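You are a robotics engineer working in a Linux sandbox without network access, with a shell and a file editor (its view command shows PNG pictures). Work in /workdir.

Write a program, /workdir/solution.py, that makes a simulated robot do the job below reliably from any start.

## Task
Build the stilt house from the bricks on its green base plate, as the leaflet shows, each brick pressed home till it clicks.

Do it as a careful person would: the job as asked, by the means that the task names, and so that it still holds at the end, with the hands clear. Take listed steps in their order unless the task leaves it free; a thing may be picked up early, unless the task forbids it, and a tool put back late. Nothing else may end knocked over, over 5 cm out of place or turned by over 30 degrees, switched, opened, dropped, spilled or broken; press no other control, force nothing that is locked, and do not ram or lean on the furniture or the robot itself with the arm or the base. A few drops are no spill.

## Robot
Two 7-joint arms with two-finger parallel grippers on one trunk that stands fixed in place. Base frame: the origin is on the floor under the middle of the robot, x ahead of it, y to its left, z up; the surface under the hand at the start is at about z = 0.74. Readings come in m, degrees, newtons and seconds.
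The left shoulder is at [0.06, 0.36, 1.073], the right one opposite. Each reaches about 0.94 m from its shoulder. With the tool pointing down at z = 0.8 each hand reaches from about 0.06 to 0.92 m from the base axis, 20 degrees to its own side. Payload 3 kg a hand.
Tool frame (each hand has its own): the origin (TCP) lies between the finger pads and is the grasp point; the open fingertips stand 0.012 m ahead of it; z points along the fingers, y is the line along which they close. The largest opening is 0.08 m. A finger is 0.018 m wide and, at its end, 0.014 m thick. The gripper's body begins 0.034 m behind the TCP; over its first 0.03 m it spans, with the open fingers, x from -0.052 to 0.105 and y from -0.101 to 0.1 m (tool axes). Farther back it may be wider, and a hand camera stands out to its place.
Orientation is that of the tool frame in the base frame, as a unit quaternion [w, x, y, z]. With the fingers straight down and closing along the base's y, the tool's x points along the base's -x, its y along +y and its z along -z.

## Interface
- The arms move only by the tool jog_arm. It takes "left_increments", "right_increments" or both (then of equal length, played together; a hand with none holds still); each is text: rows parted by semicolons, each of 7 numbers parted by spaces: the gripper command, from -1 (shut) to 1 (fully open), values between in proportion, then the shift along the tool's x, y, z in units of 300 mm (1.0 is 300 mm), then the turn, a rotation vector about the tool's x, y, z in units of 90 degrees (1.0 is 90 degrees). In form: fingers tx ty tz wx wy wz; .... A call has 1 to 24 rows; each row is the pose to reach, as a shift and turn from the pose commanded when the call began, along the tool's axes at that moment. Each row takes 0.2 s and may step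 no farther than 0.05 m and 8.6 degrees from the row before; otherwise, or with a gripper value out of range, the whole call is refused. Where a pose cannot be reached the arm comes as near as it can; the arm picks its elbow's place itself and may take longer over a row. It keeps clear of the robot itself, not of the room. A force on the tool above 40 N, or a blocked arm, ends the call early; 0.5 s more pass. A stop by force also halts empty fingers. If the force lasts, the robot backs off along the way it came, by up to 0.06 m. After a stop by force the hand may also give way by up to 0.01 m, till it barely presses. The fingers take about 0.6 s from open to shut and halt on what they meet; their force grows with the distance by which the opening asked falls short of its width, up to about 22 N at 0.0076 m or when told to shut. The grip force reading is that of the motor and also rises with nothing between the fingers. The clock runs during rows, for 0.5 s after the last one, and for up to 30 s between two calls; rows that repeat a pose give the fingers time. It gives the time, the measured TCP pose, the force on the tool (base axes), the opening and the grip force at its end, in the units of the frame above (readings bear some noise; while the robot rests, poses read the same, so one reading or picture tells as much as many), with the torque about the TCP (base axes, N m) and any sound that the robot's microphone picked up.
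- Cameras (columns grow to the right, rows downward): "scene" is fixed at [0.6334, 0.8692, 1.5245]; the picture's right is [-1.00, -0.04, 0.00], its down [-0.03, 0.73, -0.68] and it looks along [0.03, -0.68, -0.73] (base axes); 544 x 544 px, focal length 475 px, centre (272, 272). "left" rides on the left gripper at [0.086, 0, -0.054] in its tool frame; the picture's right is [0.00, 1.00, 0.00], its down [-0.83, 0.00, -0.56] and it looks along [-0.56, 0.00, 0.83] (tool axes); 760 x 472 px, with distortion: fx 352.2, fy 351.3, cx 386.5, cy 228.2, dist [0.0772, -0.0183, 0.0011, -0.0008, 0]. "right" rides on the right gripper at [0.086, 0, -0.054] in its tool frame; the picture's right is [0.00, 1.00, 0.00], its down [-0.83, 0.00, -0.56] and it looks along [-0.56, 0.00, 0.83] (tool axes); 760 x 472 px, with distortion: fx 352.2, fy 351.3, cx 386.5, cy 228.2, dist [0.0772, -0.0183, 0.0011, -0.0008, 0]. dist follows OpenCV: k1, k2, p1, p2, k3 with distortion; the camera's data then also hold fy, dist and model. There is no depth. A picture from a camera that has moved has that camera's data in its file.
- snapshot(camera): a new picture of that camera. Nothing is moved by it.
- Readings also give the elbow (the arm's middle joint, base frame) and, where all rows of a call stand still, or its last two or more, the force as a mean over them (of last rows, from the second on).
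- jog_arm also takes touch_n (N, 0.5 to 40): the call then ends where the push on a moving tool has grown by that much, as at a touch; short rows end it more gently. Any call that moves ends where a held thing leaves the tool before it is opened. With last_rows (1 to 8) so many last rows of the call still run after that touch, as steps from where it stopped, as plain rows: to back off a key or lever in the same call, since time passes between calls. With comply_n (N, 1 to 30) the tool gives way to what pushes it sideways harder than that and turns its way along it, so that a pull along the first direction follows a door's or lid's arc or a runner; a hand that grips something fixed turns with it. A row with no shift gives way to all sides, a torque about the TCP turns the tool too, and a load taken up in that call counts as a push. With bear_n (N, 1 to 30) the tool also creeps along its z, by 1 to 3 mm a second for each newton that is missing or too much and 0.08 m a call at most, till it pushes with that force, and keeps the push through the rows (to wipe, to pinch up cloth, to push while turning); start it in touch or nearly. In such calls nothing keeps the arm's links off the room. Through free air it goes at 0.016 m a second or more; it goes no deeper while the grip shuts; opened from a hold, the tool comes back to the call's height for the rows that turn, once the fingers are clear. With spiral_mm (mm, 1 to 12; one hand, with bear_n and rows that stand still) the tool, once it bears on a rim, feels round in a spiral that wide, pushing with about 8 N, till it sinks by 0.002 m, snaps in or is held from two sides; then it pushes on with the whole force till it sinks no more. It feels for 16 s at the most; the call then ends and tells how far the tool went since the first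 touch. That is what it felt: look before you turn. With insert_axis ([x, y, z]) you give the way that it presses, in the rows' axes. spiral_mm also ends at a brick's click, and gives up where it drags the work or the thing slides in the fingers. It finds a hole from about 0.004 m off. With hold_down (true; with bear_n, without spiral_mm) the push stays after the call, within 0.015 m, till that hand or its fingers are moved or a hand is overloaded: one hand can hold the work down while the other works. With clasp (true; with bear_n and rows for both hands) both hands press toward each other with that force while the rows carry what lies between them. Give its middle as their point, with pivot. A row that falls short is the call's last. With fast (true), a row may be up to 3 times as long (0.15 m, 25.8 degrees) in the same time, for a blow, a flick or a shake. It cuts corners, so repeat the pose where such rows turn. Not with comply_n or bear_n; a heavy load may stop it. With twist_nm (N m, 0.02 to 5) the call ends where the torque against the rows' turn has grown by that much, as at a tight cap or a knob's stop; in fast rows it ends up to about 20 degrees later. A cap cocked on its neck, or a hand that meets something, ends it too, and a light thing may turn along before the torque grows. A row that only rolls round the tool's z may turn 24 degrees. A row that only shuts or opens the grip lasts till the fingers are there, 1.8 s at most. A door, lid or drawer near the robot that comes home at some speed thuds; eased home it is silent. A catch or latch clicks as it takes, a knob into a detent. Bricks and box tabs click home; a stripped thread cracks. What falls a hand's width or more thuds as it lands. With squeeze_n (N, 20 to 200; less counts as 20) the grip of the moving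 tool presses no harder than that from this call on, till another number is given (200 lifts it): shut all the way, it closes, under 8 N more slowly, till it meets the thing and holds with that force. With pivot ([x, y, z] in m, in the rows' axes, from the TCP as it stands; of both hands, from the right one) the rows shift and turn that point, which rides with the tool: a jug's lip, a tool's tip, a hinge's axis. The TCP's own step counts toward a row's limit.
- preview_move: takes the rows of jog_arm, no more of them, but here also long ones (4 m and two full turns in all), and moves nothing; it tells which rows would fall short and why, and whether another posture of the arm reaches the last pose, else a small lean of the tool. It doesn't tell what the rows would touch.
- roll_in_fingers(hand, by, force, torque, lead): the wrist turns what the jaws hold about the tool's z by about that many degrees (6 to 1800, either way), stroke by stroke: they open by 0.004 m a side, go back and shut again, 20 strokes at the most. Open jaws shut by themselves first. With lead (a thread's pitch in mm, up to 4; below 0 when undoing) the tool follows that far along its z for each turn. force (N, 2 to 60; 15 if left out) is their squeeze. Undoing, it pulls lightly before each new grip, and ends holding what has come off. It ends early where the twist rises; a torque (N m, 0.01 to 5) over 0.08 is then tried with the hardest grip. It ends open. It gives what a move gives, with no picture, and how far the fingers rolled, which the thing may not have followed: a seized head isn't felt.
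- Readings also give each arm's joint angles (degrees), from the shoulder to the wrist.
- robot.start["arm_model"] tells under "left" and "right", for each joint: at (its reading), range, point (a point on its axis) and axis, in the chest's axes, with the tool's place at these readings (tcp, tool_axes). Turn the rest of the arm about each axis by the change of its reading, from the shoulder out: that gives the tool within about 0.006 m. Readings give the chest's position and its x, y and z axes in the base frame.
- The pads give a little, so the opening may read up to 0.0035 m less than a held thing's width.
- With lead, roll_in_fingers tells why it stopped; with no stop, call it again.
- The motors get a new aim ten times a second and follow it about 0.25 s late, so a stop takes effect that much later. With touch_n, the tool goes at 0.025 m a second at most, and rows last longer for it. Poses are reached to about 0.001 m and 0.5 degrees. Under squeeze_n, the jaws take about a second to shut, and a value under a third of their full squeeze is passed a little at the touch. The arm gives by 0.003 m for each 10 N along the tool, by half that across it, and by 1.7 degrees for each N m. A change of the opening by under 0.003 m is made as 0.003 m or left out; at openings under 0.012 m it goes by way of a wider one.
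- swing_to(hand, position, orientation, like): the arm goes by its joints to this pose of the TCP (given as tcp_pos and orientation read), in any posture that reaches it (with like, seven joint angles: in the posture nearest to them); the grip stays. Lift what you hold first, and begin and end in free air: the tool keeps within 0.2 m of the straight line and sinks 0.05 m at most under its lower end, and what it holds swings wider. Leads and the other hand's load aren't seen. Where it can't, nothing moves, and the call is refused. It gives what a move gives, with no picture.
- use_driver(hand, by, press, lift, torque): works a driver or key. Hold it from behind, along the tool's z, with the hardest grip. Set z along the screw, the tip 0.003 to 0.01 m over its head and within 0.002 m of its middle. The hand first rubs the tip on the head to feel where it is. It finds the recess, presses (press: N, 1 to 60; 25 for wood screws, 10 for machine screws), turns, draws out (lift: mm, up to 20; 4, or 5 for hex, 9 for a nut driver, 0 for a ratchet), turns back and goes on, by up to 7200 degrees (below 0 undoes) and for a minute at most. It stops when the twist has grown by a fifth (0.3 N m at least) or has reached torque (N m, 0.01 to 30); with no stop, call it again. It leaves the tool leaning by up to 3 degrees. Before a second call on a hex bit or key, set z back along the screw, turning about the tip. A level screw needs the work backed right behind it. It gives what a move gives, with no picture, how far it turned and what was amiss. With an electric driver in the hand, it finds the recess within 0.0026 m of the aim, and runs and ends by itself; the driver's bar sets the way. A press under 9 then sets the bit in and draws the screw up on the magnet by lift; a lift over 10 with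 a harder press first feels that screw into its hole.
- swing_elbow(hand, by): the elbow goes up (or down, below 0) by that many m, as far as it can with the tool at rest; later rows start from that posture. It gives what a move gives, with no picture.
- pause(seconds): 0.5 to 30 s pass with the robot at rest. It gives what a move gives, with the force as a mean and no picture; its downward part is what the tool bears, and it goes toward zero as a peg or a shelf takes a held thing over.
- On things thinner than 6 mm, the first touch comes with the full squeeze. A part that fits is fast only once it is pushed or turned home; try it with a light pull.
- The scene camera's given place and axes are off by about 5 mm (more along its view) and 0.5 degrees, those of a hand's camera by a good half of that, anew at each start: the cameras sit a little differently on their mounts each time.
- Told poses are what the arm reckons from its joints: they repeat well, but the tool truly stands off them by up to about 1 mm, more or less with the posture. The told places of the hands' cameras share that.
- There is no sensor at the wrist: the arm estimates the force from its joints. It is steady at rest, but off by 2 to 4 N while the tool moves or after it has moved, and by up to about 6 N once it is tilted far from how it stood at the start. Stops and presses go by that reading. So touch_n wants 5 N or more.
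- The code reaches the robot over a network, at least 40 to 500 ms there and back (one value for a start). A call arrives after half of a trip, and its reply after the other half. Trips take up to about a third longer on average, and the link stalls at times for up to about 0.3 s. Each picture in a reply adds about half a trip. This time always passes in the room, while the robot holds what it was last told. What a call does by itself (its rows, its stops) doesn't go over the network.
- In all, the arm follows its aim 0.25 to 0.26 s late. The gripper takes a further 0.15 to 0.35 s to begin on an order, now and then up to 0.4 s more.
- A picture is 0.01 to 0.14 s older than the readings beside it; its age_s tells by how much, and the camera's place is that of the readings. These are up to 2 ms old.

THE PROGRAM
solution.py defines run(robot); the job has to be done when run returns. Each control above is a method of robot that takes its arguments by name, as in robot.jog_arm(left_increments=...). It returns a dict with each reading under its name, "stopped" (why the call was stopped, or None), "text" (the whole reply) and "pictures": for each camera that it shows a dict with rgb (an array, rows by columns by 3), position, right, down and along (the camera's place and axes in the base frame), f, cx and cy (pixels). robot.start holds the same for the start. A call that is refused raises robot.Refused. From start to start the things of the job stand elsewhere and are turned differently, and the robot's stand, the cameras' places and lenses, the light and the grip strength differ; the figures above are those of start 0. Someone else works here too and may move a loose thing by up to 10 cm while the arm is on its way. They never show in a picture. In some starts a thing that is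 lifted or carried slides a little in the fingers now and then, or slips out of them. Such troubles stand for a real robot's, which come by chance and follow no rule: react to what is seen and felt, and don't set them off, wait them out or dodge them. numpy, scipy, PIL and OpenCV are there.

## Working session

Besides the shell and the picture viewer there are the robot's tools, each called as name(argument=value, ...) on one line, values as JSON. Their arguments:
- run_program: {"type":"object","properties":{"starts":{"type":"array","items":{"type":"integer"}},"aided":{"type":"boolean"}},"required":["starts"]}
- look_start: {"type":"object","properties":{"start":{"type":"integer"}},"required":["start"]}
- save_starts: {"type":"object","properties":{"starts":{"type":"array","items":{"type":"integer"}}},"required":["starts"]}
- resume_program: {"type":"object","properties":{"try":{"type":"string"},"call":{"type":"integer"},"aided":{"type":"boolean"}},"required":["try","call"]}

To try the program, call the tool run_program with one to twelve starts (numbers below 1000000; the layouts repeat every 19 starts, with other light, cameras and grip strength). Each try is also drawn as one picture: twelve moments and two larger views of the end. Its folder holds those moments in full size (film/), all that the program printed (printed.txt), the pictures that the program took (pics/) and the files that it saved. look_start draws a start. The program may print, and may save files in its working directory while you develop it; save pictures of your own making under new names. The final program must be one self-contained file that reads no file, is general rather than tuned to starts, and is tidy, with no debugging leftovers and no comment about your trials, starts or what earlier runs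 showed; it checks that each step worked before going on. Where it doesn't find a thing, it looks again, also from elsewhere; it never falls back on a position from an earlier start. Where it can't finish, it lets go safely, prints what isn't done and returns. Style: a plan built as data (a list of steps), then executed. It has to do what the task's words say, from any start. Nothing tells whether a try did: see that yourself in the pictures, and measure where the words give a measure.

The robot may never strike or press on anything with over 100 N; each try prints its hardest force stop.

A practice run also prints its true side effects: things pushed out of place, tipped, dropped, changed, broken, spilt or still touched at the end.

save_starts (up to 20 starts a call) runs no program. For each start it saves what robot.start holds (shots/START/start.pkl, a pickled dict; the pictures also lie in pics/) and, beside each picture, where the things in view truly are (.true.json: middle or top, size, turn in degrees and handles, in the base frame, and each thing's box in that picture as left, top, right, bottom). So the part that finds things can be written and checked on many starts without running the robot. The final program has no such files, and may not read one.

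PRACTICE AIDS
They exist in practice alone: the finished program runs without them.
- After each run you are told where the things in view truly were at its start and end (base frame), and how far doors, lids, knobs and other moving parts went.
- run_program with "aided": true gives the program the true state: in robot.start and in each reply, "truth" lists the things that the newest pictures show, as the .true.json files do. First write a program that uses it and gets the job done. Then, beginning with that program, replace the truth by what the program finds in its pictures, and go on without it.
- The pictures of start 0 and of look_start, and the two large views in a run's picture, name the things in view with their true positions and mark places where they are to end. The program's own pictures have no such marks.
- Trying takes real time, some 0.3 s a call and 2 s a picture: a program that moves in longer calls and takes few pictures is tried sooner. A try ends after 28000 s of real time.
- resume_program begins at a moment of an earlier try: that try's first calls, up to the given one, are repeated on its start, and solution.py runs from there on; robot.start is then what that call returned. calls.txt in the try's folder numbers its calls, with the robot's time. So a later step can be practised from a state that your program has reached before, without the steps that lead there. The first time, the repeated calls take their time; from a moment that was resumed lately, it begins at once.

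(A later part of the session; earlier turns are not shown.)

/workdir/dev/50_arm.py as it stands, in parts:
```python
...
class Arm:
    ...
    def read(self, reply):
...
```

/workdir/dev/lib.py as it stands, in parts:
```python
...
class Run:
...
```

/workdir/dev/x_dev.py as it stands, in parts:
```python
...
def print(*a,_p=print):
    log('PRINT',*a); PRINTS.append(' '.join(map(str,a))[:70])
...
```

```bash
cd /workdir && cat dev/50_arm.py && cat dev/60_plan.py
```

```text
# ---------------------------------------------------------------- the arms

DOWN = turn(y=180)
FULL_OPENING = 0.08
FINGERTIP = 0.012
ARM_LENGTH = 0.7194         # shoulder to wrist, stretched
HAND_LENGTH = 0.207         # wrist to TCP, along the tool
WRIST_OFFSET = 0.088        # wrist to TCP, across the tool
WRIST_RANGE = 164
SLACK = 0.012               # of the arm's length is kept in reserve


def tilt_of(tool):
    """The rotation vector by which a tool leans from straight down."""
    axis = np.cross([0, 0, -1], tool[:3, 2])
    return axis / (np.linalg.norm(axis) + 1e-12) * lean_of(tool @ DOWN)


def finger_solids(opening):
    """The fingers as they stand in the hand camera's way, in the tool's frame."""
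    solids = []
    for side in (1, -1):
        def out(*ys):
            return side * (opening / 2 + np.array(ys))
        solids.append(Solid(box((-0.0102, 0.0102), out(-0.0005, 0.017), (-0.011, 0.013))))
        solids.append(Solid(np.r_[box((-0.011, 0.011), out(0.008, 0.018), [-0.003]),
                                  box((-0.014, 0.014), out(0.015, 0.038), [-0.04])]))
    return solids


@functools.lru_cache(None)
def hand_points(opening, spare=0.0):
    """Points on the fingers, the gripper's body and the camera, in the tool's frame; the last
    two with some room to spare under them."""
    finger = np.concatenate([lattice((-0.009, 0.009), (0, 0.015), (-0.004, FINGERTIP), 0.008),
                             lattice((-0.01, 0.01), (0.008, 0.022), (-0.014, -0.014), 0.008),
                             lattice((-0.011, 0.011), (0.012, 0.028), (-0.024, -0.024), 0.008)])
    finger[:, 1] += opening / 2
    body = np.concatenate([lattice((-0.052, 0.034), (-0.102, 0.102), (-0.034, -0.034), 0.015),
                           lattice((-0.052, 0.05), (-0.102, 0.102), (-0.13, -0.065), 0.035),
                           lattice((0.05, 0.107), (-0.013, 0.013), (-0.065, -0.047), 0.02)])
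    return np.concatenate([finger, finger * [1, -1, 1], body + spare * UP])


def hand_eye(sightings, guess):
    """From pairs (told camera pose, pose of one level thing as seen from it): the camera's
    offset from its told pose, the thing's pose, and the largest disagreement left."""
    def errors(x):
        back = inverse(guess @ from_vector(x[6:]))
        return np.array([to_vector(back @ told @ from_vector(x[:6]) @ seen) for told, seen in sightings])

    guess = levelled(guess, guess[2, 3])
    noise, mount = np.repeat([0.0003, 0.1], 3), np.repeat([0.003, 0.4], 3)
    x = least_squares(lambda x: np.r_[(errors(x) / noise).ravel(), x[:6] / mount, x[9:11] / 0.15],
                      np.zeros(12), x_scale=np.tile(mount, 2)).x
    return from_vector(x[:6]), guess @ from_vector(x[6:]), np.abs(errors(x)[:, :3]).max()


class Arm:
    def __init__(self, robot, side):
        self.robot, self.side = robot, side
        self.outward = 1 if side == "left" else -1
        joints = robot.start["arm_model"][side]
        self.shoulder = np.add(robot.start["chest position"], joints["point"][0])
        self.correction = np.eye(4)
        self.asked_opening = FULL_OPENING
        self.load = None        # the held brick, with its pose in the tool's frame
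        self.clicked = False    # a brick was heard to click home, and not to pop off again
        self.read(robot.start)

    def read(self, reply):
        w, x, y, z = reply[self.side + "_orientation"]
        self.pose = shift(*reply[self.side + "_tcp_pos"])
        self.pose[:3, :3] = Rotation.from_quat([x, y, z, w]).as_matrix()
        self.opening = reply[self.side + "_opening"]
        self.force = np.array(reply[self.side + "_force"])
        self.twist = abs(reply[self.side + "_joint angles"][2])     # of the upper arm
        self.reply = reply
        for sound in re.findall(r"\b(click|pop)\b", reply["text"].partition("heard:")[2]):
            self.clicked = sound == "click"

    def view(self, picture):
        fingers = [(solid, self.pose) for solid in finger_solids(self.opening)]
        return View(picture, self.correction, fingers)

    def look(self):
        self.read(self.robot.pause(seconds=0.5))
        return self.view(self.robot.snapshot(camera=self.side)["pictures"][self.side])

    def shape(self):
        """Points of the hand and what it holds, in the tool's frame."""
        points = hand_points(self.asked_opening)
        return np.r_[points, apply(self.load.pose, self.load.part.bulk)] if self.load else points

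    def azimuth(self, pose):
        return bearing(pose[:3, 3] - self.shoulder)

    def wrist(self, pose):
        """The hand's turn against the arm, in degrees from the middle of the wrist's range."""
        return wrap(bearing((self.shoulder - pose[:3, 3]) @ pose[:3, :3]) + 45 * self.outward)

    def slack(self, pose):
        """By how much the arm could stretch farther."""
        x, y, z = (self.shoulder - pose[:3, 3]) @ pose[:3, :3]
        return ARM_LENGTH - np.hypot(np.hypot(x, y) - WRIST_OFFSET, z + HAND_LENGTH)

    def reaches(self, pose, reserve=1.0):
        return (self.slack(pose) > reserve * SLACK and pose[2, 2] < -0.6
                and abs(self.wrist(pose)) < WRIST_RANGE - reserve * 10)

    def drawn_in(self, pose, slack):
        """The pose, drawn toward the shoulder till the arm has this much slack."""
        for _ in range(100):
            if self.slack(pose) < slack:
                pose = shift(*-0.004 * heading(self.azimuth(pose))) @ pose
        return pose

    def between(self, start, end, step):
        """Poses from start to end, turning the way round that the wrist allows."""
        first, last = tilt_of(start), tilt_of(end)
        plumb = turn(*-first) @ start
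        swing = (self.wrist(end) + self.azimuth(end)) - (self.wrist(start) + self.azimuth(start))
        swing += wrap(yaw_of(turn(*-last) @ end) - yaw_of(plumb) - swing)
        way = end[:3, 3] - start[:3, 3]
        count = int(max(np.linalg.norm(way) / step, (abs(swing) + np.linalg.norm(last - first)) / 8)) + 1
        poses = []
        for part in np.arange(1, count + 1) / count:
            poses.append(turn(*first + (last - first) * part) @ turn(z=swing * part) @ plumb)
            poses[-1][:3, 3] = start[:3, 3] + way * part
        return poses

    def order(self, control, **arguments):
        """One call of the robot; False if the robot ended it early."""
        try:
            self.read(control(**arguments))
        except self.robot.Refused as refusal:
            raise Setback(f"the {self.side} arm refused to move: {refusal}") from refusal
        if self.load and self.opening < 0.012:
            part, self.load = self.load.part, None
            raise Setback(f"the {part.name} slipped out of the fingers")
        return not self.reply["stopped"]

    def jog(self, poses, **options):
        grip = 2 * self.asked_opening / FULL_OPENING - 1
        units = np.repeat([0.3, 90], 3)
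        rows = [np.r_[grip, to_vector(inverse(self.pose) @ pose) / units] for pose in poses]
        text = "; ".join(" ".join(f"{value:.6f}" for value in row) for row in rows)
        return self.order(self.robot.jog_arm, **{self.side + "_increments": text}, **options)

    def take_posture(self, angles):
        """Brings the joints as near to these angles as they go with the hand where it is."""
        x, y, z, w = Rotation.from_matrix(self.pose[:3, :3]).as_quat().tolist()
        self.order(self.robot.swing_to, hand=self.side, position=self.pose[:3, 3].tolist(),
                   orientation=[w, x, y, z], like=angles)

    def move(self, *waypoints, step=0.04, **options):
        """Goes through the waypoints; False if the robot stopped on the way."""
        poses = []
        for start, end in zip((self.pose,) + waypoints, waypoints):
            poses += self.between(start, end, step)
        calls = np.array_split(poses, (len(poses) + 23) // 24)
        return all(self.jog(call, **options) for call in calls)

    def go(self, *waypoints, **options):
        """Like move, but it has to get there."""
        if not self.move(*waypoints, **options):
            raise Setback(f"the {self.side} arm was stopped: {self.reply['stopped']}")
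        if np.abs(self.miss(waypoints[-1])).max() > 0.006:
            raise Setback(f"the {self.side} arm fell short")

    def miss(self, goal):
        """How far the ends of a long brick in the fingers would be from their goal."""
        ends = box((-0.04, 0.04), [0], [0.019])
        return apply(self.pose, ends) - apply(goal, ends)

    def settle(self, goal, tolerance):
        """Creeps sideways up to a pose that the joints' friction keeps it from."""
        for _ in range(5):
            if np.linalg.norm(self.miss(goal)[:, :2], axis=1).max() > tolerance:
                goal = shift(z=self.pose[2, 3] - goal[2, 3]) @ goal
                self.jog([self.pose @ from_vector(0.6 * to_vector(inverse(self.pose) @ goal))] * 2)

    def grip(self, opening):
        self.asked_opening = min(opening, FULL_OPENING)
        self.jog([self.pose] * 3)


# ---------------------------------------------------------------- choosing the next move

GRIP_HEIGHT = 0.019         # of the TCP over the underside of a held brick
TILTS = (0, 15, 30, 40, -15, -27)
DRAGGING_HAND = hand_points(0, spare=0.008)

# An arm takes a thing, with the tool at `hold` in the thing's frame, to the pose `goal`.
Move = namedtuple("Move", "cost swept blockers action arm thing hold goal", defaults=[None] * 5)


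def cheapest(moves):
    return min(filter(None, moves), key=lambda move: (len(move.blockers), move.cost), default=None)


def followed_by(move, sequel):
    """The move, burdened with the cost of its sequel and with what is in the sequel's way."""
    return move and sequel and move._replace(
        cost=move.cost + sequel.cost, swept=move.swept + sequel.swept,
        blockers=move.blockers + [brick for brick in sequel.blockers if brick not in move.blockers])


def opening_for(part, hold):
    return round(np.ptp(part.extremes @ hold[:3, 1]) + 0.0145, 3)


def fits_hand(part, hold):
    return apply(inverse(hold), part.extremes)[:, 2].min() > -0.031 and opening_for(part, hold) < 0.075


@functools.lru_cache(None)
def grips(part, tilts=(0,)):
    """Poses of the tool on top of a brick, across its width; a tilt raises the camera."""
    holds = [level(0, 0, GRIP_HEIGHT - 0.00003 * abs(tilt), yaw) @ turn(y=tilt) @ DOWN
             for tilt in tilts for yaw in range(0, 360, 30 if part.form == "round" else 180)]
    return [hold for hold in holds if fits_hand(part, hold)]


def rough_grips(brick):
    """Poses of the tool on a brick that lies anyhow.  The fingers close level with the ground,
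    on two spots that face each other."""
    part = brick.part
    points = apply(brick.pose, np.r_[part.filling(0.0002, 0.003), part.studs])
    yaws = bearing(min(brick.pose[:3, :3].T, key=lambda axis: abs(axis[2]))) + np.arange(0, 360, 10)
    asides = (0, -0.03, 0.03) if part.form == "block" else (0, -0.004, 0.004)
    x, y, z = brick.middle
    for yaw, tilt, aside, higher in box(yaws, TILTS, asides, (0, 0.005, 0.012)):
        tool = level(x, y, max(z + 0.004, brick.foot + 0.018) + higher, yaw) @ shift(aside) @ turn(y=tilt) @ DOWN
        local = apply(inverse(tool), points)
        hold = inverse(brick.pose) @ tool @ shift(y=(local[:, 1].min() + local[:, 1].max()) / 2)
        local = local[(np.abs(local[:, 0]) < 0.007) & (np.abs(local[:, 2]) < FINGERTIP - 0.002)]
        if len(local) and fits_hand(part, hold):
            one, other = (local[out > out.max() - 0.001, ::2] for out in (local[:, 1], -local[:, 1]))
            if cKDTree(one).query(other)[0].min() < 0.006 and np.ptp(local[:, 1]) > 0.018:
                yield hold


def work_left(part, pose):
    """About how many more turns a brick needs to stand upright, if it is let go like this."""
    def off(axis):
        return np.degrees(np.arccos(np.clip(pose[2, :3] @ axis, -1, 1)))

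    lean, on_end = off((0, 0, 1)), off((1, 0, 0))
    halfway = {"round": abs(lean - 90), "slope": min(on_end, off((0, 1, 0)), off((0, -1, 0))),
               "block": 4 * min(on_end, 180 - on_end)}[part.form]
    return lean / 100 if lean < 45 else 1 + halfway / 100 if halfway < 22 else 2


class Planner:
    """Finds the move that brings a step of the plan nearer, from what is known right now.

    Moves that only prepare another take a function `then`: it gives that other move for a
    pose of the thing, or None if the pose won't do.
    """

    def __init__(self, scene, arms, step=None, failures=(), last_resort=False):
        self.scene, self.arms, self.step = scene, arms, step
        self.failures, self.last_resort, self.stuck = failures, last_resort, set()
        self.terrain = functools.lru_cache(6)(lambda without, margin=0.004: Terrain(scene, margin, without))
        self.spots = functools.lru_cache(4)(self.find_spots)

    def next_move(self):
        """The simplest move that has nothing in its way, or else one that makes way for one.
        At a dead end it starts again, with the last bricks in the way taken as stuck."""
        queue, dead_end = [(self.choices(), [])], []
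        for moves, waiting in itertools.islice(queue, 25):
            blocked = []
            for move in filter(None, moves):
                if not move.blockers:
                    return move
                blocked.append(waiting + [move])
                dead_end = move.blockers
            for chain in sorted(blocked, key=lambda chain: len(chain[-1].blockers)):
                keep_out = [points for move in chain for points in move.swept]
                queue += [(self.clearings(brick, keep_out), chain) for brick in chain[-1].blockers
                          if all(move.thing is not brick for move in chain)]
        self.stuck.update(dead_end)
        return self.next_move() if dead_end else None

    def in_the_way(self, thing, points, margin):
        """The other bricks that the points run into; None if they run into what can't be moved."""
        blockers = self.terrain(thing, margin).in_the_way(points)
        return None if blockers is None or self.stuck.intersection(blockers) else blockers

    def choices(self):
        """The best move of each sort, the simplest sort first."""
        house = self.scene.house
        for brick in self.scene.loose:
            if self.scene.over_plate(brick.middle):
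                yield from self.clearings(brick, [apply(house.pose, PLATE.bulk)])
        for arms in (2, 1):
            if self.arms_in_reach(house.pose, SLACK) < arms and (arms == 1 or self.step.storey < 3):
                yield self.drag(house, functools.partial(self.build_at, arms))
        bricks = [brick for brick in self.scene.loose if brick.part is self.step.part]
        standing = [brick for brick in bricks if lean_of(brick.pose) < 40]
        yield cheapest(self.attach(brick, brick.pose) for brick in standing)
        for sort, then in ((self.relay, self.attach), (self.drag, self.attach), (self.drag, self.take)):
            yield cheapest(sort(brick, functools.partial(self.with_leeway, then, brick)) for brick in standing)
        for brick in bricks:
            if not self.scene.stands_flat(brick.pose):
                yield self.turn_over(brick)
                yield self.drag(brick, functools.partial(self.lie_nearer, brick))

    def clearings(self, brick, keep_out):
        """Moves that take a brick away from the given clouds of points."""
        points = np.concatenate(keep_out)
        tree = cKDTree(points[points[:, 2] < brick.middle[2] + 0.025, :2])

        def rest(margin, pose):
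            if tree.query(apply(pose, brick.part.bulk)[:, :2])[0].min() < margin - 0.01 * self.last_resort:
                return None
            if self.stays_at_hand(brick.part, pose):
                return Move(max(0, 0.18 - gap(pose, self.scene.house.pose)), [], [])
            if self.last_resort or self.ease(pose) > self.ease(brick.pose) - 0.005:
                return Move(1 - 5 * self.ease(pose), [], [])
            return None

        yield self.relay(brick, functools.partial(rest, 0.016))
        if not self.scene.stands_flat(brick.pose):
            yield self.turn_over(brick)
        yield self.drag(brick, functools.partial(rest, 0.022))

    def ease(self, pose):
        """How far a place lies both within reach and away from the house."""
        return min(gap(pose, self.scene.house.pose) - 0.12,
                   max(arm.slack(shift(*pose[:3, 3]) @ DOWN) for arm in self.arms))

    def stays_at_hand(self, part, pose):
        """Whether a brick can be taken from there even when the house is at its full height."""
        for arm, hold in itertools.product(self.arms, grips(part)):
            if arm.reaches(pose @ hold, 1.5):
                hand = apply(inverse(self.scene.house.pose) @ pose @ hold, hand_points(FULL_OPENING))
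                if np.abs(hand[:, :2]).max(1).min() > 4 * PITCH:
                    return True
        return False

    # ---- what may follow a move

    def with_leeway(self, sort, brick, pose):
        """A move from a pose that the brick will come to only roughly."""
        move = sort(brick, pose)
        points = move and apply(pose @ move.hold, hand_points(opening_for(brick.part, move.hold)))
        blockers = move and self.in_the_way(brick, points, 0.009)
        return None if blockers is None else followed_by(move, Move(0, [], blockers))

    def arms_in_reach(self, pose, slack):
        """How many arms reach all seats that are left, with the plate at this pose."""
        return sum(all(arm.slack(pose @ step.seat @ shift(z=GRIP_HEIGHT) @ DOWN) > slack
                       for step in PLAN[PLAN.index(self.step):]) for arm in self.arms)

    def build_at(self, arms, pose):
        return Move(0, [], []) if self.arms_in_reach(pose, 1.8 * SLACK) >= arms else None

    def attach(self, brick, pose):
        """Takes the brick from the given pose straight to its seat."""
        seats = brick.part.likenesses(self.scene.house.pose @ self.step.seat)
        return cheapest(self.weigh("attach", arm, brick, hold, pose, seat)
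                        for arm in self.arms for hold in grips(brick.part)
                        if arm.reaches(pose @ hold, 1 if pose is brick.pose else 2) for seat in seats)

    def take(self, brick, pose):
        """Lifts the brick from the given pose, if it can't be lifted from where it is."""
        there, here = (cheapest(self.weigh("relay", arm, brick, hold, start, start) for arm in self.arms
                                for hold in grips(brick.part) if arm.reaches(start @ hold, reserve))
                       for start, reserve in ((pose, 2), (brick.pose, 1)))
        return None if here and not here.blockers else there

    def lie_nearer(self, brick, pose):
        """Lets the brick lie more within reach, or farther from the house."""
        return Move(0, [], []) if self.ease(pose) > self.ease(brick.pose) + 0.04 else None

    # ---- the moves

    def weigh(self, action, arm, thing, hold, start, goal):
        """The move with its cost and the bricks in its way; None if it can't be made."""
        tools = start @ hold, goal @ hold
        if not all(arm.reaches(tool) for tool in tools):
            return None
        if action == "drag":
            points = apply(start, np.r_[apply(hold, DRAGGING_HAND), thing.part.bulk])
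            way = np.linspace(0, (goal - start)[:3, 3], int(gap(start, goal) / 0.015) + 3)[1:]
            swept = np.concatenate(points + way[:, None])
        else:
            points = hand_points(opening_for(thing.part, hold))
            swept = np.concatenate([apply(tool, points) for tool in tools])
        blockers = self.in_the_way(thing, swept, 0.002 if action == "turn" else 0.004)
        if blockers is None:
            return None
        failures = sum(move.action == action and move.arm is arm and np.allclose(move.hold, hold, atol=0.1)
                       for move in self.failures)
        cost = (gap(start, goal) + 0.3 * gap(arm.pose, start) + 0.2 * failures
                + 0.0005 * abs(arm.wrist(tools[0]) - arm.wrist(tools[1]))
                + sum(0.002 * lean_of(tool @ DOWN) + 4 * max(0, 0.03 - arm.slack(tool)) for tool in tools)
                + 0.002 * abs(wrap(bearing(hold[:2, 1]), 90)))
        return Move(cost, [swept], blockers, action, arm, thing, hold, goal)

    def find_spots(self, brick):
        """Places to stand a brick on: the free ones first, and those on its way to the house."""
        terrain, scene, spots = self.terrain(brick, 0.012), self.scene, []
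        for (x, y, z), yaw in itertools.product(scene.places(), range(0, brick.part.symmetry, 45)):
            pose = level(x, y, z, yaw_of(scene.frame) + yaw)
            points = apply(pose, brick.part.bulk)
            blockers = terrain.in_the_way(points)
            if blockers is not None and len(blockers) < 2 and not scene.overhang(brick.part, pose):
                detour = gap(pose, brick.pose) + gap(pose, scene.house.pose)
                spots.append(Move(0.1 * detour, [points], blockers, goal=pose))
        return sorted(spots, key=lambda spot: (len(spot.blockers), spot.cost))

    def carries(self, brick, takes, then, start=None):
        """Yields moves of a brick to spots that will do, till there are enough to choose from."""
        enough = 40
        for spot in self.spots(brick):
            sequel = self.stuck.isdisjoint(spot.blockers) and followed_by(then(spot.goal), spot)
            move = sequel and followed_by(cheapest(
                self.weigh("relay", arm, brick, hold, like if start is None else start, like)
                for arm, hold in takes for like in brick.part.likenesses(spot.goal)), sequel)
            if move:
                yield move
                enough -= 0.1 if move.blockers else 1
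                if enough < 0:
                    return

    def put_down(self, arm):
        """Stands what an arm holds on a free spot nearby."""
        brick, hold = Thing(arm.load.part, arm.pose @ arm.load.pose), inverse(arm.load.pose)
        return cheapest(self.carries(brick, [(arm, hold)], lambda pose: Move(gap(pose, brick.pose), [], [])))

    def relay(self, brick, then):
        """Stands the brick on another spot."""
        takes = filter(None, (self.weigh("relay", arm, brick, hold, brick.pose, brick.pose)
                              for hold in grips(brick.part, TILTS) for arm in self.arms))
        takes = sorted(takes, key=lambda move: (len(move.blockers), lean_of(move.hold @ DOWN)))[:24]
        takes = [(move.arm, move.hold) for move in takes]
        return cheapest(self.carries(brick, takes, then, brick.pose)) if takes else None

    def turn_over(self, brick):
        """Lays a fallen brick on open ground, turned so that it comes to rest nearer upright."""
        def awkwardness(move):
            return (len(move.blockers) + 10 * opening_for(part, move.hold)
                    + 10 * np.linalg.norm(move.hold[:3, 3] - part.middle))

        part, places, moves = brick.part, self.terrain(brick).roomiest(self.scene.places()), []
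        takes = filter(None, (self.weigh("turn", arm, brick, hold, brick.pose, brick.pose)
                              for hold in rough_grips(brick) for arm in self.arms))
        takes = {(take.arm, *(3 * take.hold[:3, 1:3]).round().ravel()): take
                 for take in sorted(takes, key=awkwardness, reverse=True)}.values()
        ways = [(take, turn(roll, tilt) @ DOWN @ inverse(take.hold))
                for take in takes for roll, tilt in box((0, -15, 15), range(-45, 51, 5))]
        for take, stance in sorted(ways, key=lambda way: work_left(part, way[1]) + awkwardness(way[0])):
            stance = resting(part, stance)
            if apply(stance @ take.hold, hand_points(FULL_OPENING))[:, 2].min() > 0.002:
                goals = (level(*place, yaw) @ stance for place in places for yaw in range(0, 360, 45))
                move = cheapest(self.weigh("turn", take.arm, brick, take.hold, brick.pose, goal)
                                for goal in goals if self.has_room(brick, goal))
                if move:
                    burden = work_left(part, stance) + awkwardness(take)
                    moves.append(move._replace(cost=move.cost + 3 * burden))
            if len(moves) == 12:
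                break
        enough = max(1, int(work_left(part, brick.pose)))
        return cheapest([move for move in moves if work_left(part, move.goal) < enough] or moves)

    def has_room(self, brick, pose):
        points = apply(pose, brick.part.bulk) * [1, 1, 0] + [0, 0, self.scene.ground + 0.001]
        return self.terrain(brick).headroom(points) > 0 and not self.scene.overhang(brick.part, pose)

    def touches(self, thing, arm):
        """Poses of the shut, leaning fingers with their edge on top of a thing."""
        tops = [summit(*thing.solids[-1])]
        if thing.part is PLATE:
            tops += [apply(side, [4 * PITCH, 0, PLATE.studs[0, 2]]) for side in PLATE.likenesses(thing.pose)]
        azimuth = arm.azimuth(thing.pose)
        yaw = azimuth + wrap(yaw_of(thing.pose) - azimuth, 90)
        spins = range(0, 360, 20 if self.last_resort else 180)
        leans = [turn(z=yaw + skew) @ turn(y=-pitch) @ DOWN @ shift(-0.009, 0, -FINGERTIP) @ turn(z=spin)
                 for skew, pitch, spin in box((0, -30, 30, -60, 60), (15, 25, 35, 45), spins)]
        tools = [shift(*top) @ lean for top in tops for lean in leans]
        return [inverse(thing.pose) @ tool for tool in tools if arm.reaches(tool)
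                and self.terrain(None).in_the_way(apply(tool, DRAGGING_HAND), -0.002) is not None]

    def drag(self, thing, then):
        """Slides a thing over the ground with a fingertip."""
        allowed, sequels = self.scene.overhang(thing.part, thing.pose), []
        for direction in range(0, 360, 5 if thing.part is PLATE else 15):
            slides = [Move(3 * distance, [], [], goal=shift(*distance * heading(direction)) @ thing.pose)
                      for distance in np.arange(0.015, 0.2, 0.0075)]
            sequels.append(cheapest(followed_by(slide, then(slide.goal)) for slide in slides
                                    if self.scene.overhang(thing.part, slide.goal) <= allowed))
        return cheapest(followed_by(self.weigh("drag", arm, thing, hold, thing.pose, sequel.goal), sequel)
                        for arm in self.arms for hold in self.touches(thing, arm)
                        for sequel in sequels if sequel)
```

```bash
cd /workdir && cat dev/calls.py dev/show.py; ls runs/021_start67 | head -30; python3 dev/story.py 021_start67 270 300; python3 dev/story.py 021_start73 200 345
```

```text
exec(open('/workdir/dev/lib.py').read())
R=Run(sys.argv[1])
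for a,b in zip(sys.argv[2::2],sys.argv[3::2]):
  for i in range(int(a),int(b)+1):
    n,kw,r=R.calls[i-1]
    h=r['text'].partition('heard:')[2].split('\n')[0]
    if n!='jog_arm':
        if h or n=='snapshot': print(i,n,h)
        continue
    s='left' if 'left_increments' in kw else 'right'
    print(i,r['time_s'],s[0],kw[s+'_increments'].count(';')+1,*[f'{k}={v}' for k,v in kw.items() if 'incr' not in k],r[s+'_tcp_pos'],'F',r[s+'_force'],'T',r[s+'_wrist_torque'],'op',r[s+'_opening'],np.round(r[s+'_joint angles']).astype(int) if os.environ.get('J') else '',(r['stopped'] or '')[:70],h)
  print()
exec(open('/workdir/dev/lib.py').read())
ims=[]
for a in sys.argv[1:]:
    if '_' in a: R=Run(a); name=a; continue
    im=R.view(int(a)).rgb[...,::-1].copy(); cv2.putText(im,f'{name} {a}',(5,20),0,.6,(0,255,255),2); ims.append(im)
montage(ims)
calls.txt
film
film.png
log.pkl
log.txt
pics
printed.txt
solution.py
277 drag l yeb12 (.902,.264,.746 y80 l0) -> (.822,.286,.746 y80 l0) tilt 25
284 ! stopped in row 3 (left hand): the force on the tool passed its limit at 61 N (the readin
288 drag l yeb12 (.872,.272,.746 y81 l0) -> (.829,.284,.746 y81 l0) tilt 15
299 relay l yeb12 (.829,.283,.746 y81 l0) -> (.665,.112,.747 y80 l0) tilt 0

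205 drag l orb12 (.865,.121,.745 y77 l0) -> (.797,.121,.745 y77 l0) tilt 25
211 ! stopped in row 6 (left hand): the force on the tool passed its limit at 40 N (the readin
215 new [orb12(.855,.123,.745 y77 l0)] gone [orb12]
215 drag l orb12 (.855,.123,.745 y77 l0) -> (.775,.102,.745 y77 l0) tilt 15
227 attach l orb12 | 255 attach r yeb12 | 283 drag l whb12 (.817,.239,.747 y76 l0) -> (.788,.130,.747 y76 l0) tilt 15
299 drag l yeb12 (.894,.243,.745 y77 l0) -> (.827,.243,.745 y77 l0) tilt 25
305 ! stopped in row 5 (left hand): the force on the tool passed its limit at 40 N (the readin
309 relay l res3 (.756,.239,.744 y-102 l0) -> (.746,.227,.746 y-58 l0) tilt 0
319 drag l yeb12 (.890,.239,.744 y77 l0) -> (.822,.239,.744 y77 l0) tilt 25
327 ! stopped in row 6 (left hand): the force on the tool passed its limit at 40 N (the readin
332 new [yeb12(.857,.238,.745 y77 l0)] gone [yeb12]
332 drag l yeb12 (.857,.238,.745 y77 l0) -> (.819,.238,.745 y77 l0) tilt 15
343 attach l yeb12 | 
```

```bash
cd /workdir && cat dev/x_dev.py; sed -n 284,286p runs/021_start67/calls.txt | cut -c1-600
```

```text
# ---- development logging (not part of the final program)
import pickle, time, traceback, copy, zlib
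np.set_printoptions(precision=3, suppress=True, linewidth=220)
cv2.setNumThreads(1)
LOG=[]; CALLS=[]; STATES=[]; NOW=[0]; B=[None]
def mm(v): return np.r_[v[:3]*1000,v[3:]].round(2)
def log(*a): LOG.append(f"{len(CALLS):4d} {NOW[0]:6.1f} "+" ".join(map(str,a)))
def extra(r):
    known = ('time_s','left_','right_','chest','left joints','right joints','stops so far')
    return [l for l in r['text'].split('\n') if l and not l.startswith(known)]
def short(p): return p.colour[:2]+p.form[0]+str(len(p.studs) if p.form!='slope' else round(p.half[0]/.008))
def where(pose): return f"({pose[0,3]:.4f},{pose[1,3]:.4f},{pose[2,3]:.4f} y{yaw_of(pose):.1f} l{lean_of(pose):.1f})"
class Proxy:
    def __init__(s,robot): s.r=robot; s.start=robot.start; s.Refused=robot.Refused
    def __getattr__(s,name):
        def call(**kw):
            r=getattr(s.r,name)(**kw)
            k={a:b for a,b in r.items() if a!='pictures'}
            k['pictures']={c:{a:b for a,b in p.items() if a!='rgb'} for c,p in r.get('pictures',{}).items()}
            CALLS.append((name,kw,k)); NOW[0]=r.get('time_s',NOW[0])
            if name!='snapshot' and (extra(r) or r['stopped']):
                side='left' if 'left_increments' in kw else 'right'
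                if extra(r)!=['heard: click']: log('   !',(r['stopped'] or '').replace('the force on the tool changed by as much as was asked','TOUCH').split('; the commanded')[0],[e for e in extra(r) if str(r['stopped']) not in e],r[side+'_tcp_pos'],r[side+'_force'],r[side+'_opening'])
            return r
        return call
def spy(cls,name,after=None,before=None):
    raw=cls.__dict__[name]; static=isinstance(raw,staticmethod); f=raw.__func__ if static else raw
    def g(*a,**k):
        c=before(*a,**k) if before else None
        t=time.process_time()
        try: r=f(*a,**k)
        except Setback as e:
            if not getattr(e,'told',0): log('SETBACK in',name,e); e.told=1
            raise
        if after: after(r,c,time.process_time()-t,*a,**k)
        return r
    setattr(cls,name,staticmethod(g) if static else g)
def pack(t): return None if t is None else (t.part.name,t.pose.copy(),[(p.name,s) for p,s in t.parts])
def keep(r,c,t,arm):
    S=B[0].scene
    STATES.append(dict(call=len(CALLS),side=arm.side,pose=arm.pose,opening=arm.opening,correction=arm.correction,load=pack(arm.load),house=pack(S.house),loose=[pack(b) for b in S.loose],ground=S.ground,frame=S.frame,corners=S.corners))
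spy(Arm,'look',keep)
spy(Builder,'__init__',lambda r,c,t,b,robot:B.__setitem__(0,b))
spy(Builder,'calibrate',lambda r,c,t,b,arm:log('calibrated',arm.side,mm(to_vector(arm.correction)),where(b.scene.house.pose)))
_he=hand_eye
def hand_eye(*a):
    r=_he(*a); log('hand_eye err',round(r[2]*1000,2)); return r
spy(Scene,'update',lambda r,c,t,S,view,*a,**k:log(f'  update {t:.1f}s seen',len(r),'loose',len(S.loose),'missing',[short(p) for p in S.missing()],'new',[short(b.part)+(where(b.pose) if c and len(S.loose)-len(c)<3 else '') for b in S.loose if b not in c],'gone',[short(b.part) for b in c if b not in S.loose]),lambda S,*a,**k:list(S.loose))
spy(Builder,'make',None,lambda b,m:log('MOVE',m.action,m.arm.side,short(m.thing.part),where(m.thing.pose),'->',where(m.goal),'tilt',round(lean_of(m.thing.pose@m.hold@DOWN)),'wrist',[round(m.arm.wrist(p@m.hold)) for p in (m.thing.pose,m.goal)],'slack',[round(m.arm.slack(p@m.hold)*1000) for p in (m.thing.pose,m.goal)]))
FITS=[]
spy(View,'fit',lambda r,c,t,*a,**k:FITS.append(round(float(r.support),2)))
def sighted(r,c,t,b,arm,brick,seat):
    rel=mm(to_vector(inverse(b.scene.house.pose@seat)@arm.pose@brick.pose))
    STATES[-1].update(seat=seat,rel=rel)
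    d=(arm.pose@brick.pose-b.scene.house.pose@seat)[:3,3]@arm.pose[:3,:3]*1000
    log('  sight',short(brick.part),'rel',rel,'tool',d[:2].round(2),'aside',round(r[0]*1000,2),'dH',mm(to_vector(brick.pose@inverse(c[0])))[[0,2,4]],'dP',mm(to_vector(inverse(c[1])@b.scene.house.pose))[[0,1,2,5]],FITS[:4])
spy(Builder,'sight',sighted,lambda b,arm,brick,seat:(FITS.clear() or brick.pose,b.scene.house.pose))
def pressed(r,c,t,arm,seat,limit):
    r=arm.clicked
    rs=[x[2] for x in CALLS[c[0]:]]; s=arm.side
    log('  press',r,' '.join(f"{x[s+'_force'][2]:.0f}{'*' if 'click' in x['text'] else ''}/{(x[s+'_tcp_pos'][2]-c[1][2,3])*1000:.1f}" for x in rs),'end',round((arm.pose-seat)[2,3]*1000,1),'drift',mm(to_vector(inverse(c[1])@arm.pose)))
spy(Builder,'press',pressed,lambda arm,seat,limit:(len(CALLS),arm.pose))
spy(Builder,'stands_proud',lambda r,c,t,b,arm,*a:(r or not arm.clicked) and log('PRINT proud',r,'clicked',arm.clicked))
def dragged(r,c,t,b,m):
    s=m.arm.side; log('  dragF',[(x[2][s+'_force'][2],x[2][s+'_tcp_pos'][2]) for x in CALLS[c:] if 'touch_n' in x[1]])
spy(Builder,'drag',dragged,lambda *a:len(CALLS))
_run=run
def print(*a,_p=print):
    log('PRINT',*a); PRINTS.append(' '.join(map(str,a))[:70])
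PRINTS=[]
import builtins
def run(robot):
    t0=time.time()
    try: _run(Proxy(robot))
    except Exception: log(traceback.format_exc()); builtins.print(traceback.format_exc()[-200:])
    finally:
        log('END cpu',round(time.process_time()),'built',len(B[0].scene.house.parts)-1 if B[0].scene.house else None); builtins.print(LOG[-1],len(PRINTS),PRINTS[-1:])
        open('log.txt','w').write('\n'.join(LOG)+'\n'); pickle.dump((robot.start,CALLS,STATES),open('log.pkl','wb'))
284 542.4 s jog_arm
285 543.5 s jog_arm
286 546.9 s jog_arm
```

```bash
cd /workdir && cat > tmp/q1.py <<'E'
exec(open('/workdir/dev/lib.py').read())
for run,calls in (('021_start67',[282,283,284]),('021_start73',[210,211,305,327])):
    R=Run(run)
    for i in calls:
        n,kw,r=R.calls[i-1]
        print(run,i,r['stopped']); print('   ',[l for l in r['text'].split('\n') if l.startswith('stops') or 'joint' in l and 'left' in l])
        print('   ',kw['left_increments'][:400])
E
OMP_NUM_THREADS=1 python3 tmp/q1.py; OMP_NUM_THREADS=1 python3 dev/show.py 021_start67 280 288 021_start73 208 215 302 309
```

```text
021_start67 282 stopped in row 8 (left hand): the force on the tool changed by as much as was asked; the commanded pose now lies on the row's line, as far along as the tool got
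    ['left_joint angles: [6.0, 71.4, 0.6, 54.6, 1.8, 29.2, -4.3]', "left joints allow a turn about the tool's z of: [220.0, -140.0]"]
    -1.000000 0.002832 -0.000085 0.006030 0.000413 0.000179 0.000081; -1.000000 0.005664 -0.000170 0.012060 0.000825 0.000358 0.000163; -1.000000 0.008497 -0.000255 0.018090 0.001238 0.000537 0.000244; -1.000000 0.011329 -0.000340 0.024120 0.001651 0.000715 0.000326; -1.000000 0.014161 -0.000425 0.030150 0.002064 0.000894 0.000407; -1.000000 0.016993 -0.000510 0.036180 0.002477 0.001072 0.000489; -1.0
021_start67 283 None
    ['left_joint angles: [5.4, 64.0, 1.1, 69.1, 2.1, 22.0, -5.1]', "left joints allow a turn about the tool's z of: [230.0, -150.0]"]
    -1.000000 0.001352 0.000014 0.002925 0.000000 0.000000 0.000000; -1.000000 0.015154 0.001782 -0.003462 0.000000 0.000000 0.000000; -1.000000 0.028956 0.003550 -0.009850 0.000000 0.000000 0.000000; -1.000000 0.042758 0.005317 -0.016237 0.000000 0.000000 0.000000; -1.000000 0.056561 0.007085 -0.022624 0.000000 0.000000 0.000000; -1.000000 0.070363 0.008853 -0.029011 0.000000 0.000000 0.000000; -1.00
021_start67 284 stopped in row 3 (left hand): the force on the tool passed its limit at 61 N (the readings are from after the stop); the commanded pose is now the measured one
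    ['left_joint angles: [5.7, 63.4, 0.7, 70.1, 1.9, 21.9, -4.8]', "left joints allow a turn about the tool's z of: [230.0, -150.0]", 'stops so far: 1, the hardest at 61 N']
    -1.000000 0.001406 0.000019 0.003022 0.000000 0.000000 -0.000000; -1.000000 0.015195 0.001749 -0.003403 0.000000 0.000000 -0.000000; -1.000000 0.028984 0.003478 -0.009829 0.000000 0.000000 -0.000000; -1.000000 0.042774 0.005208 -0.016255 0.000000 0.000000 -0.000000; -1.000000 0.056563 0.006938 -0.022680 0.000000 0.000000 -0.000000; -1.000000 0.070352 0.008667 -0.029106 0.000000 0.000000 -0.000000;
021_start73 210 stopped in row 8 (left hand): the force on the tool changed by as much as was asked; the commanded pose now lies on the row's line, as far along as the tool got
    ['left_joint angles: [27.1, 70.8, -16.5, 58.5, 22.9, 28.2, -6.0]', "left joints allow a turn about the tool's z of: [230.0, -130.0]"]
    -1.000000 0.002520 0.000331 0.005522 -0.000043 0.000078 -0.000297; -1.000000 0.005039 0.000663 0.011045 -0.000086 0.000156 -0.000595; -1.000000 0.007559 0.000994 0.016567 -0.000129 0.000235 -0.000892; -1.000000 0.010079 0.001325 0.022089 -0.000172 0.000313 -0.001189; -1.000000 0.012599 0.001656 0.027612 -0.000215 0.000391 -0.001487; -1.000000 0.015118 0.001988 0.033134 -0.000258 0.000469 -0.001784
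021_start73 211 stopped in row 6 (left hand): the force on the tool passed its limit at 40 N (the readings are from after the stop); the commanded pose is now the measured one
    ['left_joint angles: [28.0, 67.4, -15.9, 65.2, 23.5, 24.6, -7.3]', "left joints allow a turn about the tool's z of: [240.0, -140.0]", 'stops so far: 1, the hardest at 40 N']
    -1.000000 0.001385 0.000004 0.002971 0.000000 0.000000 0.000000; -1.000000 0.014621 -0.003165 -0.003198 0.000000 0.000000 0.000000; -1.000000 0.027856 -0.006335 -0.009366 0.000000 0.000000 0.000000; -1.000000 0.041092 -0.009504 -0.015535 0.000000 0.000000 0.000000; -1.000000 0.054327 -0.012674 -0.021703 0.000000 0.000000 0.000000; -1.000000 0.067563 -0.015843 -0.027871 0.000000 0.000000 0.000000
021_start73 305 stopped in row 5 (left hand): the force on the tool passed its limit at 40 N (the readings are from after the stop); the commanded pose is now the measured one
    ['left_joint angles: [5.1, 66.3, 4.2, 64.9, -1.7, 23.6, -5.8]', "left joints allow a turn about the tool's z of: [230.0, -150.0]", 'stops so far: 2, the hardest at 40 N']
    -1.000000 0.001202 0.000000 0.002566 -0.000000 0.000000 -0.000000; -1.000000 0.014365 -0.003207 -0.003602 -0.000000 0.000000 -0.000000; -1.000000 0.027528 -0.006415 -0.009770 -0.000000 0.000000 -0.000000; -1.000000 0.040690 -0.009622 -0.015938 -0.000000 0.000000 -0.000000; -1.000000 0.053853 -0.012830 -0.022105 -0.000000 0.000000 -0.000000; -1.000000 0.067015 -0.016037 -0.028273 -0.000000 0.000000
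021_start73 327 stopped in row 6 (left hand): the force on the tool passed its limit at 40 N (the readings are from after the stop); the commanded pose is now the measured one
    ['left_joint angles: [-10.6, 65.1, 24.5, 73.3, -40.7, 23.2, -162.3]', "left joints allow a turn about the tool's z of: [50.0, -330.0]", 'stops so far: 3, the hardest at 40 N']
    -1.000000 -0.001420 0.000006 0.003016 0.000000 0.000000 -0.000000; -1.000000 -0.014580 0.003158 -0.003186 0.000000 0.000000 -0.000000; -1.000000 -0.027740 0.006310 -0.009387 0.000000 0.000000 -0.000000; -1.000000 -0.040900 0.009462 -0.015589 0.000000 0.000000 -0.000000; -1.000000 -0.054061 0.012614 -0.021790 0.000000 0.000000 -0.000000; -1.000000 -0.067221 0.015766 -0.027992 0.000000 0.000000 -0.0
```

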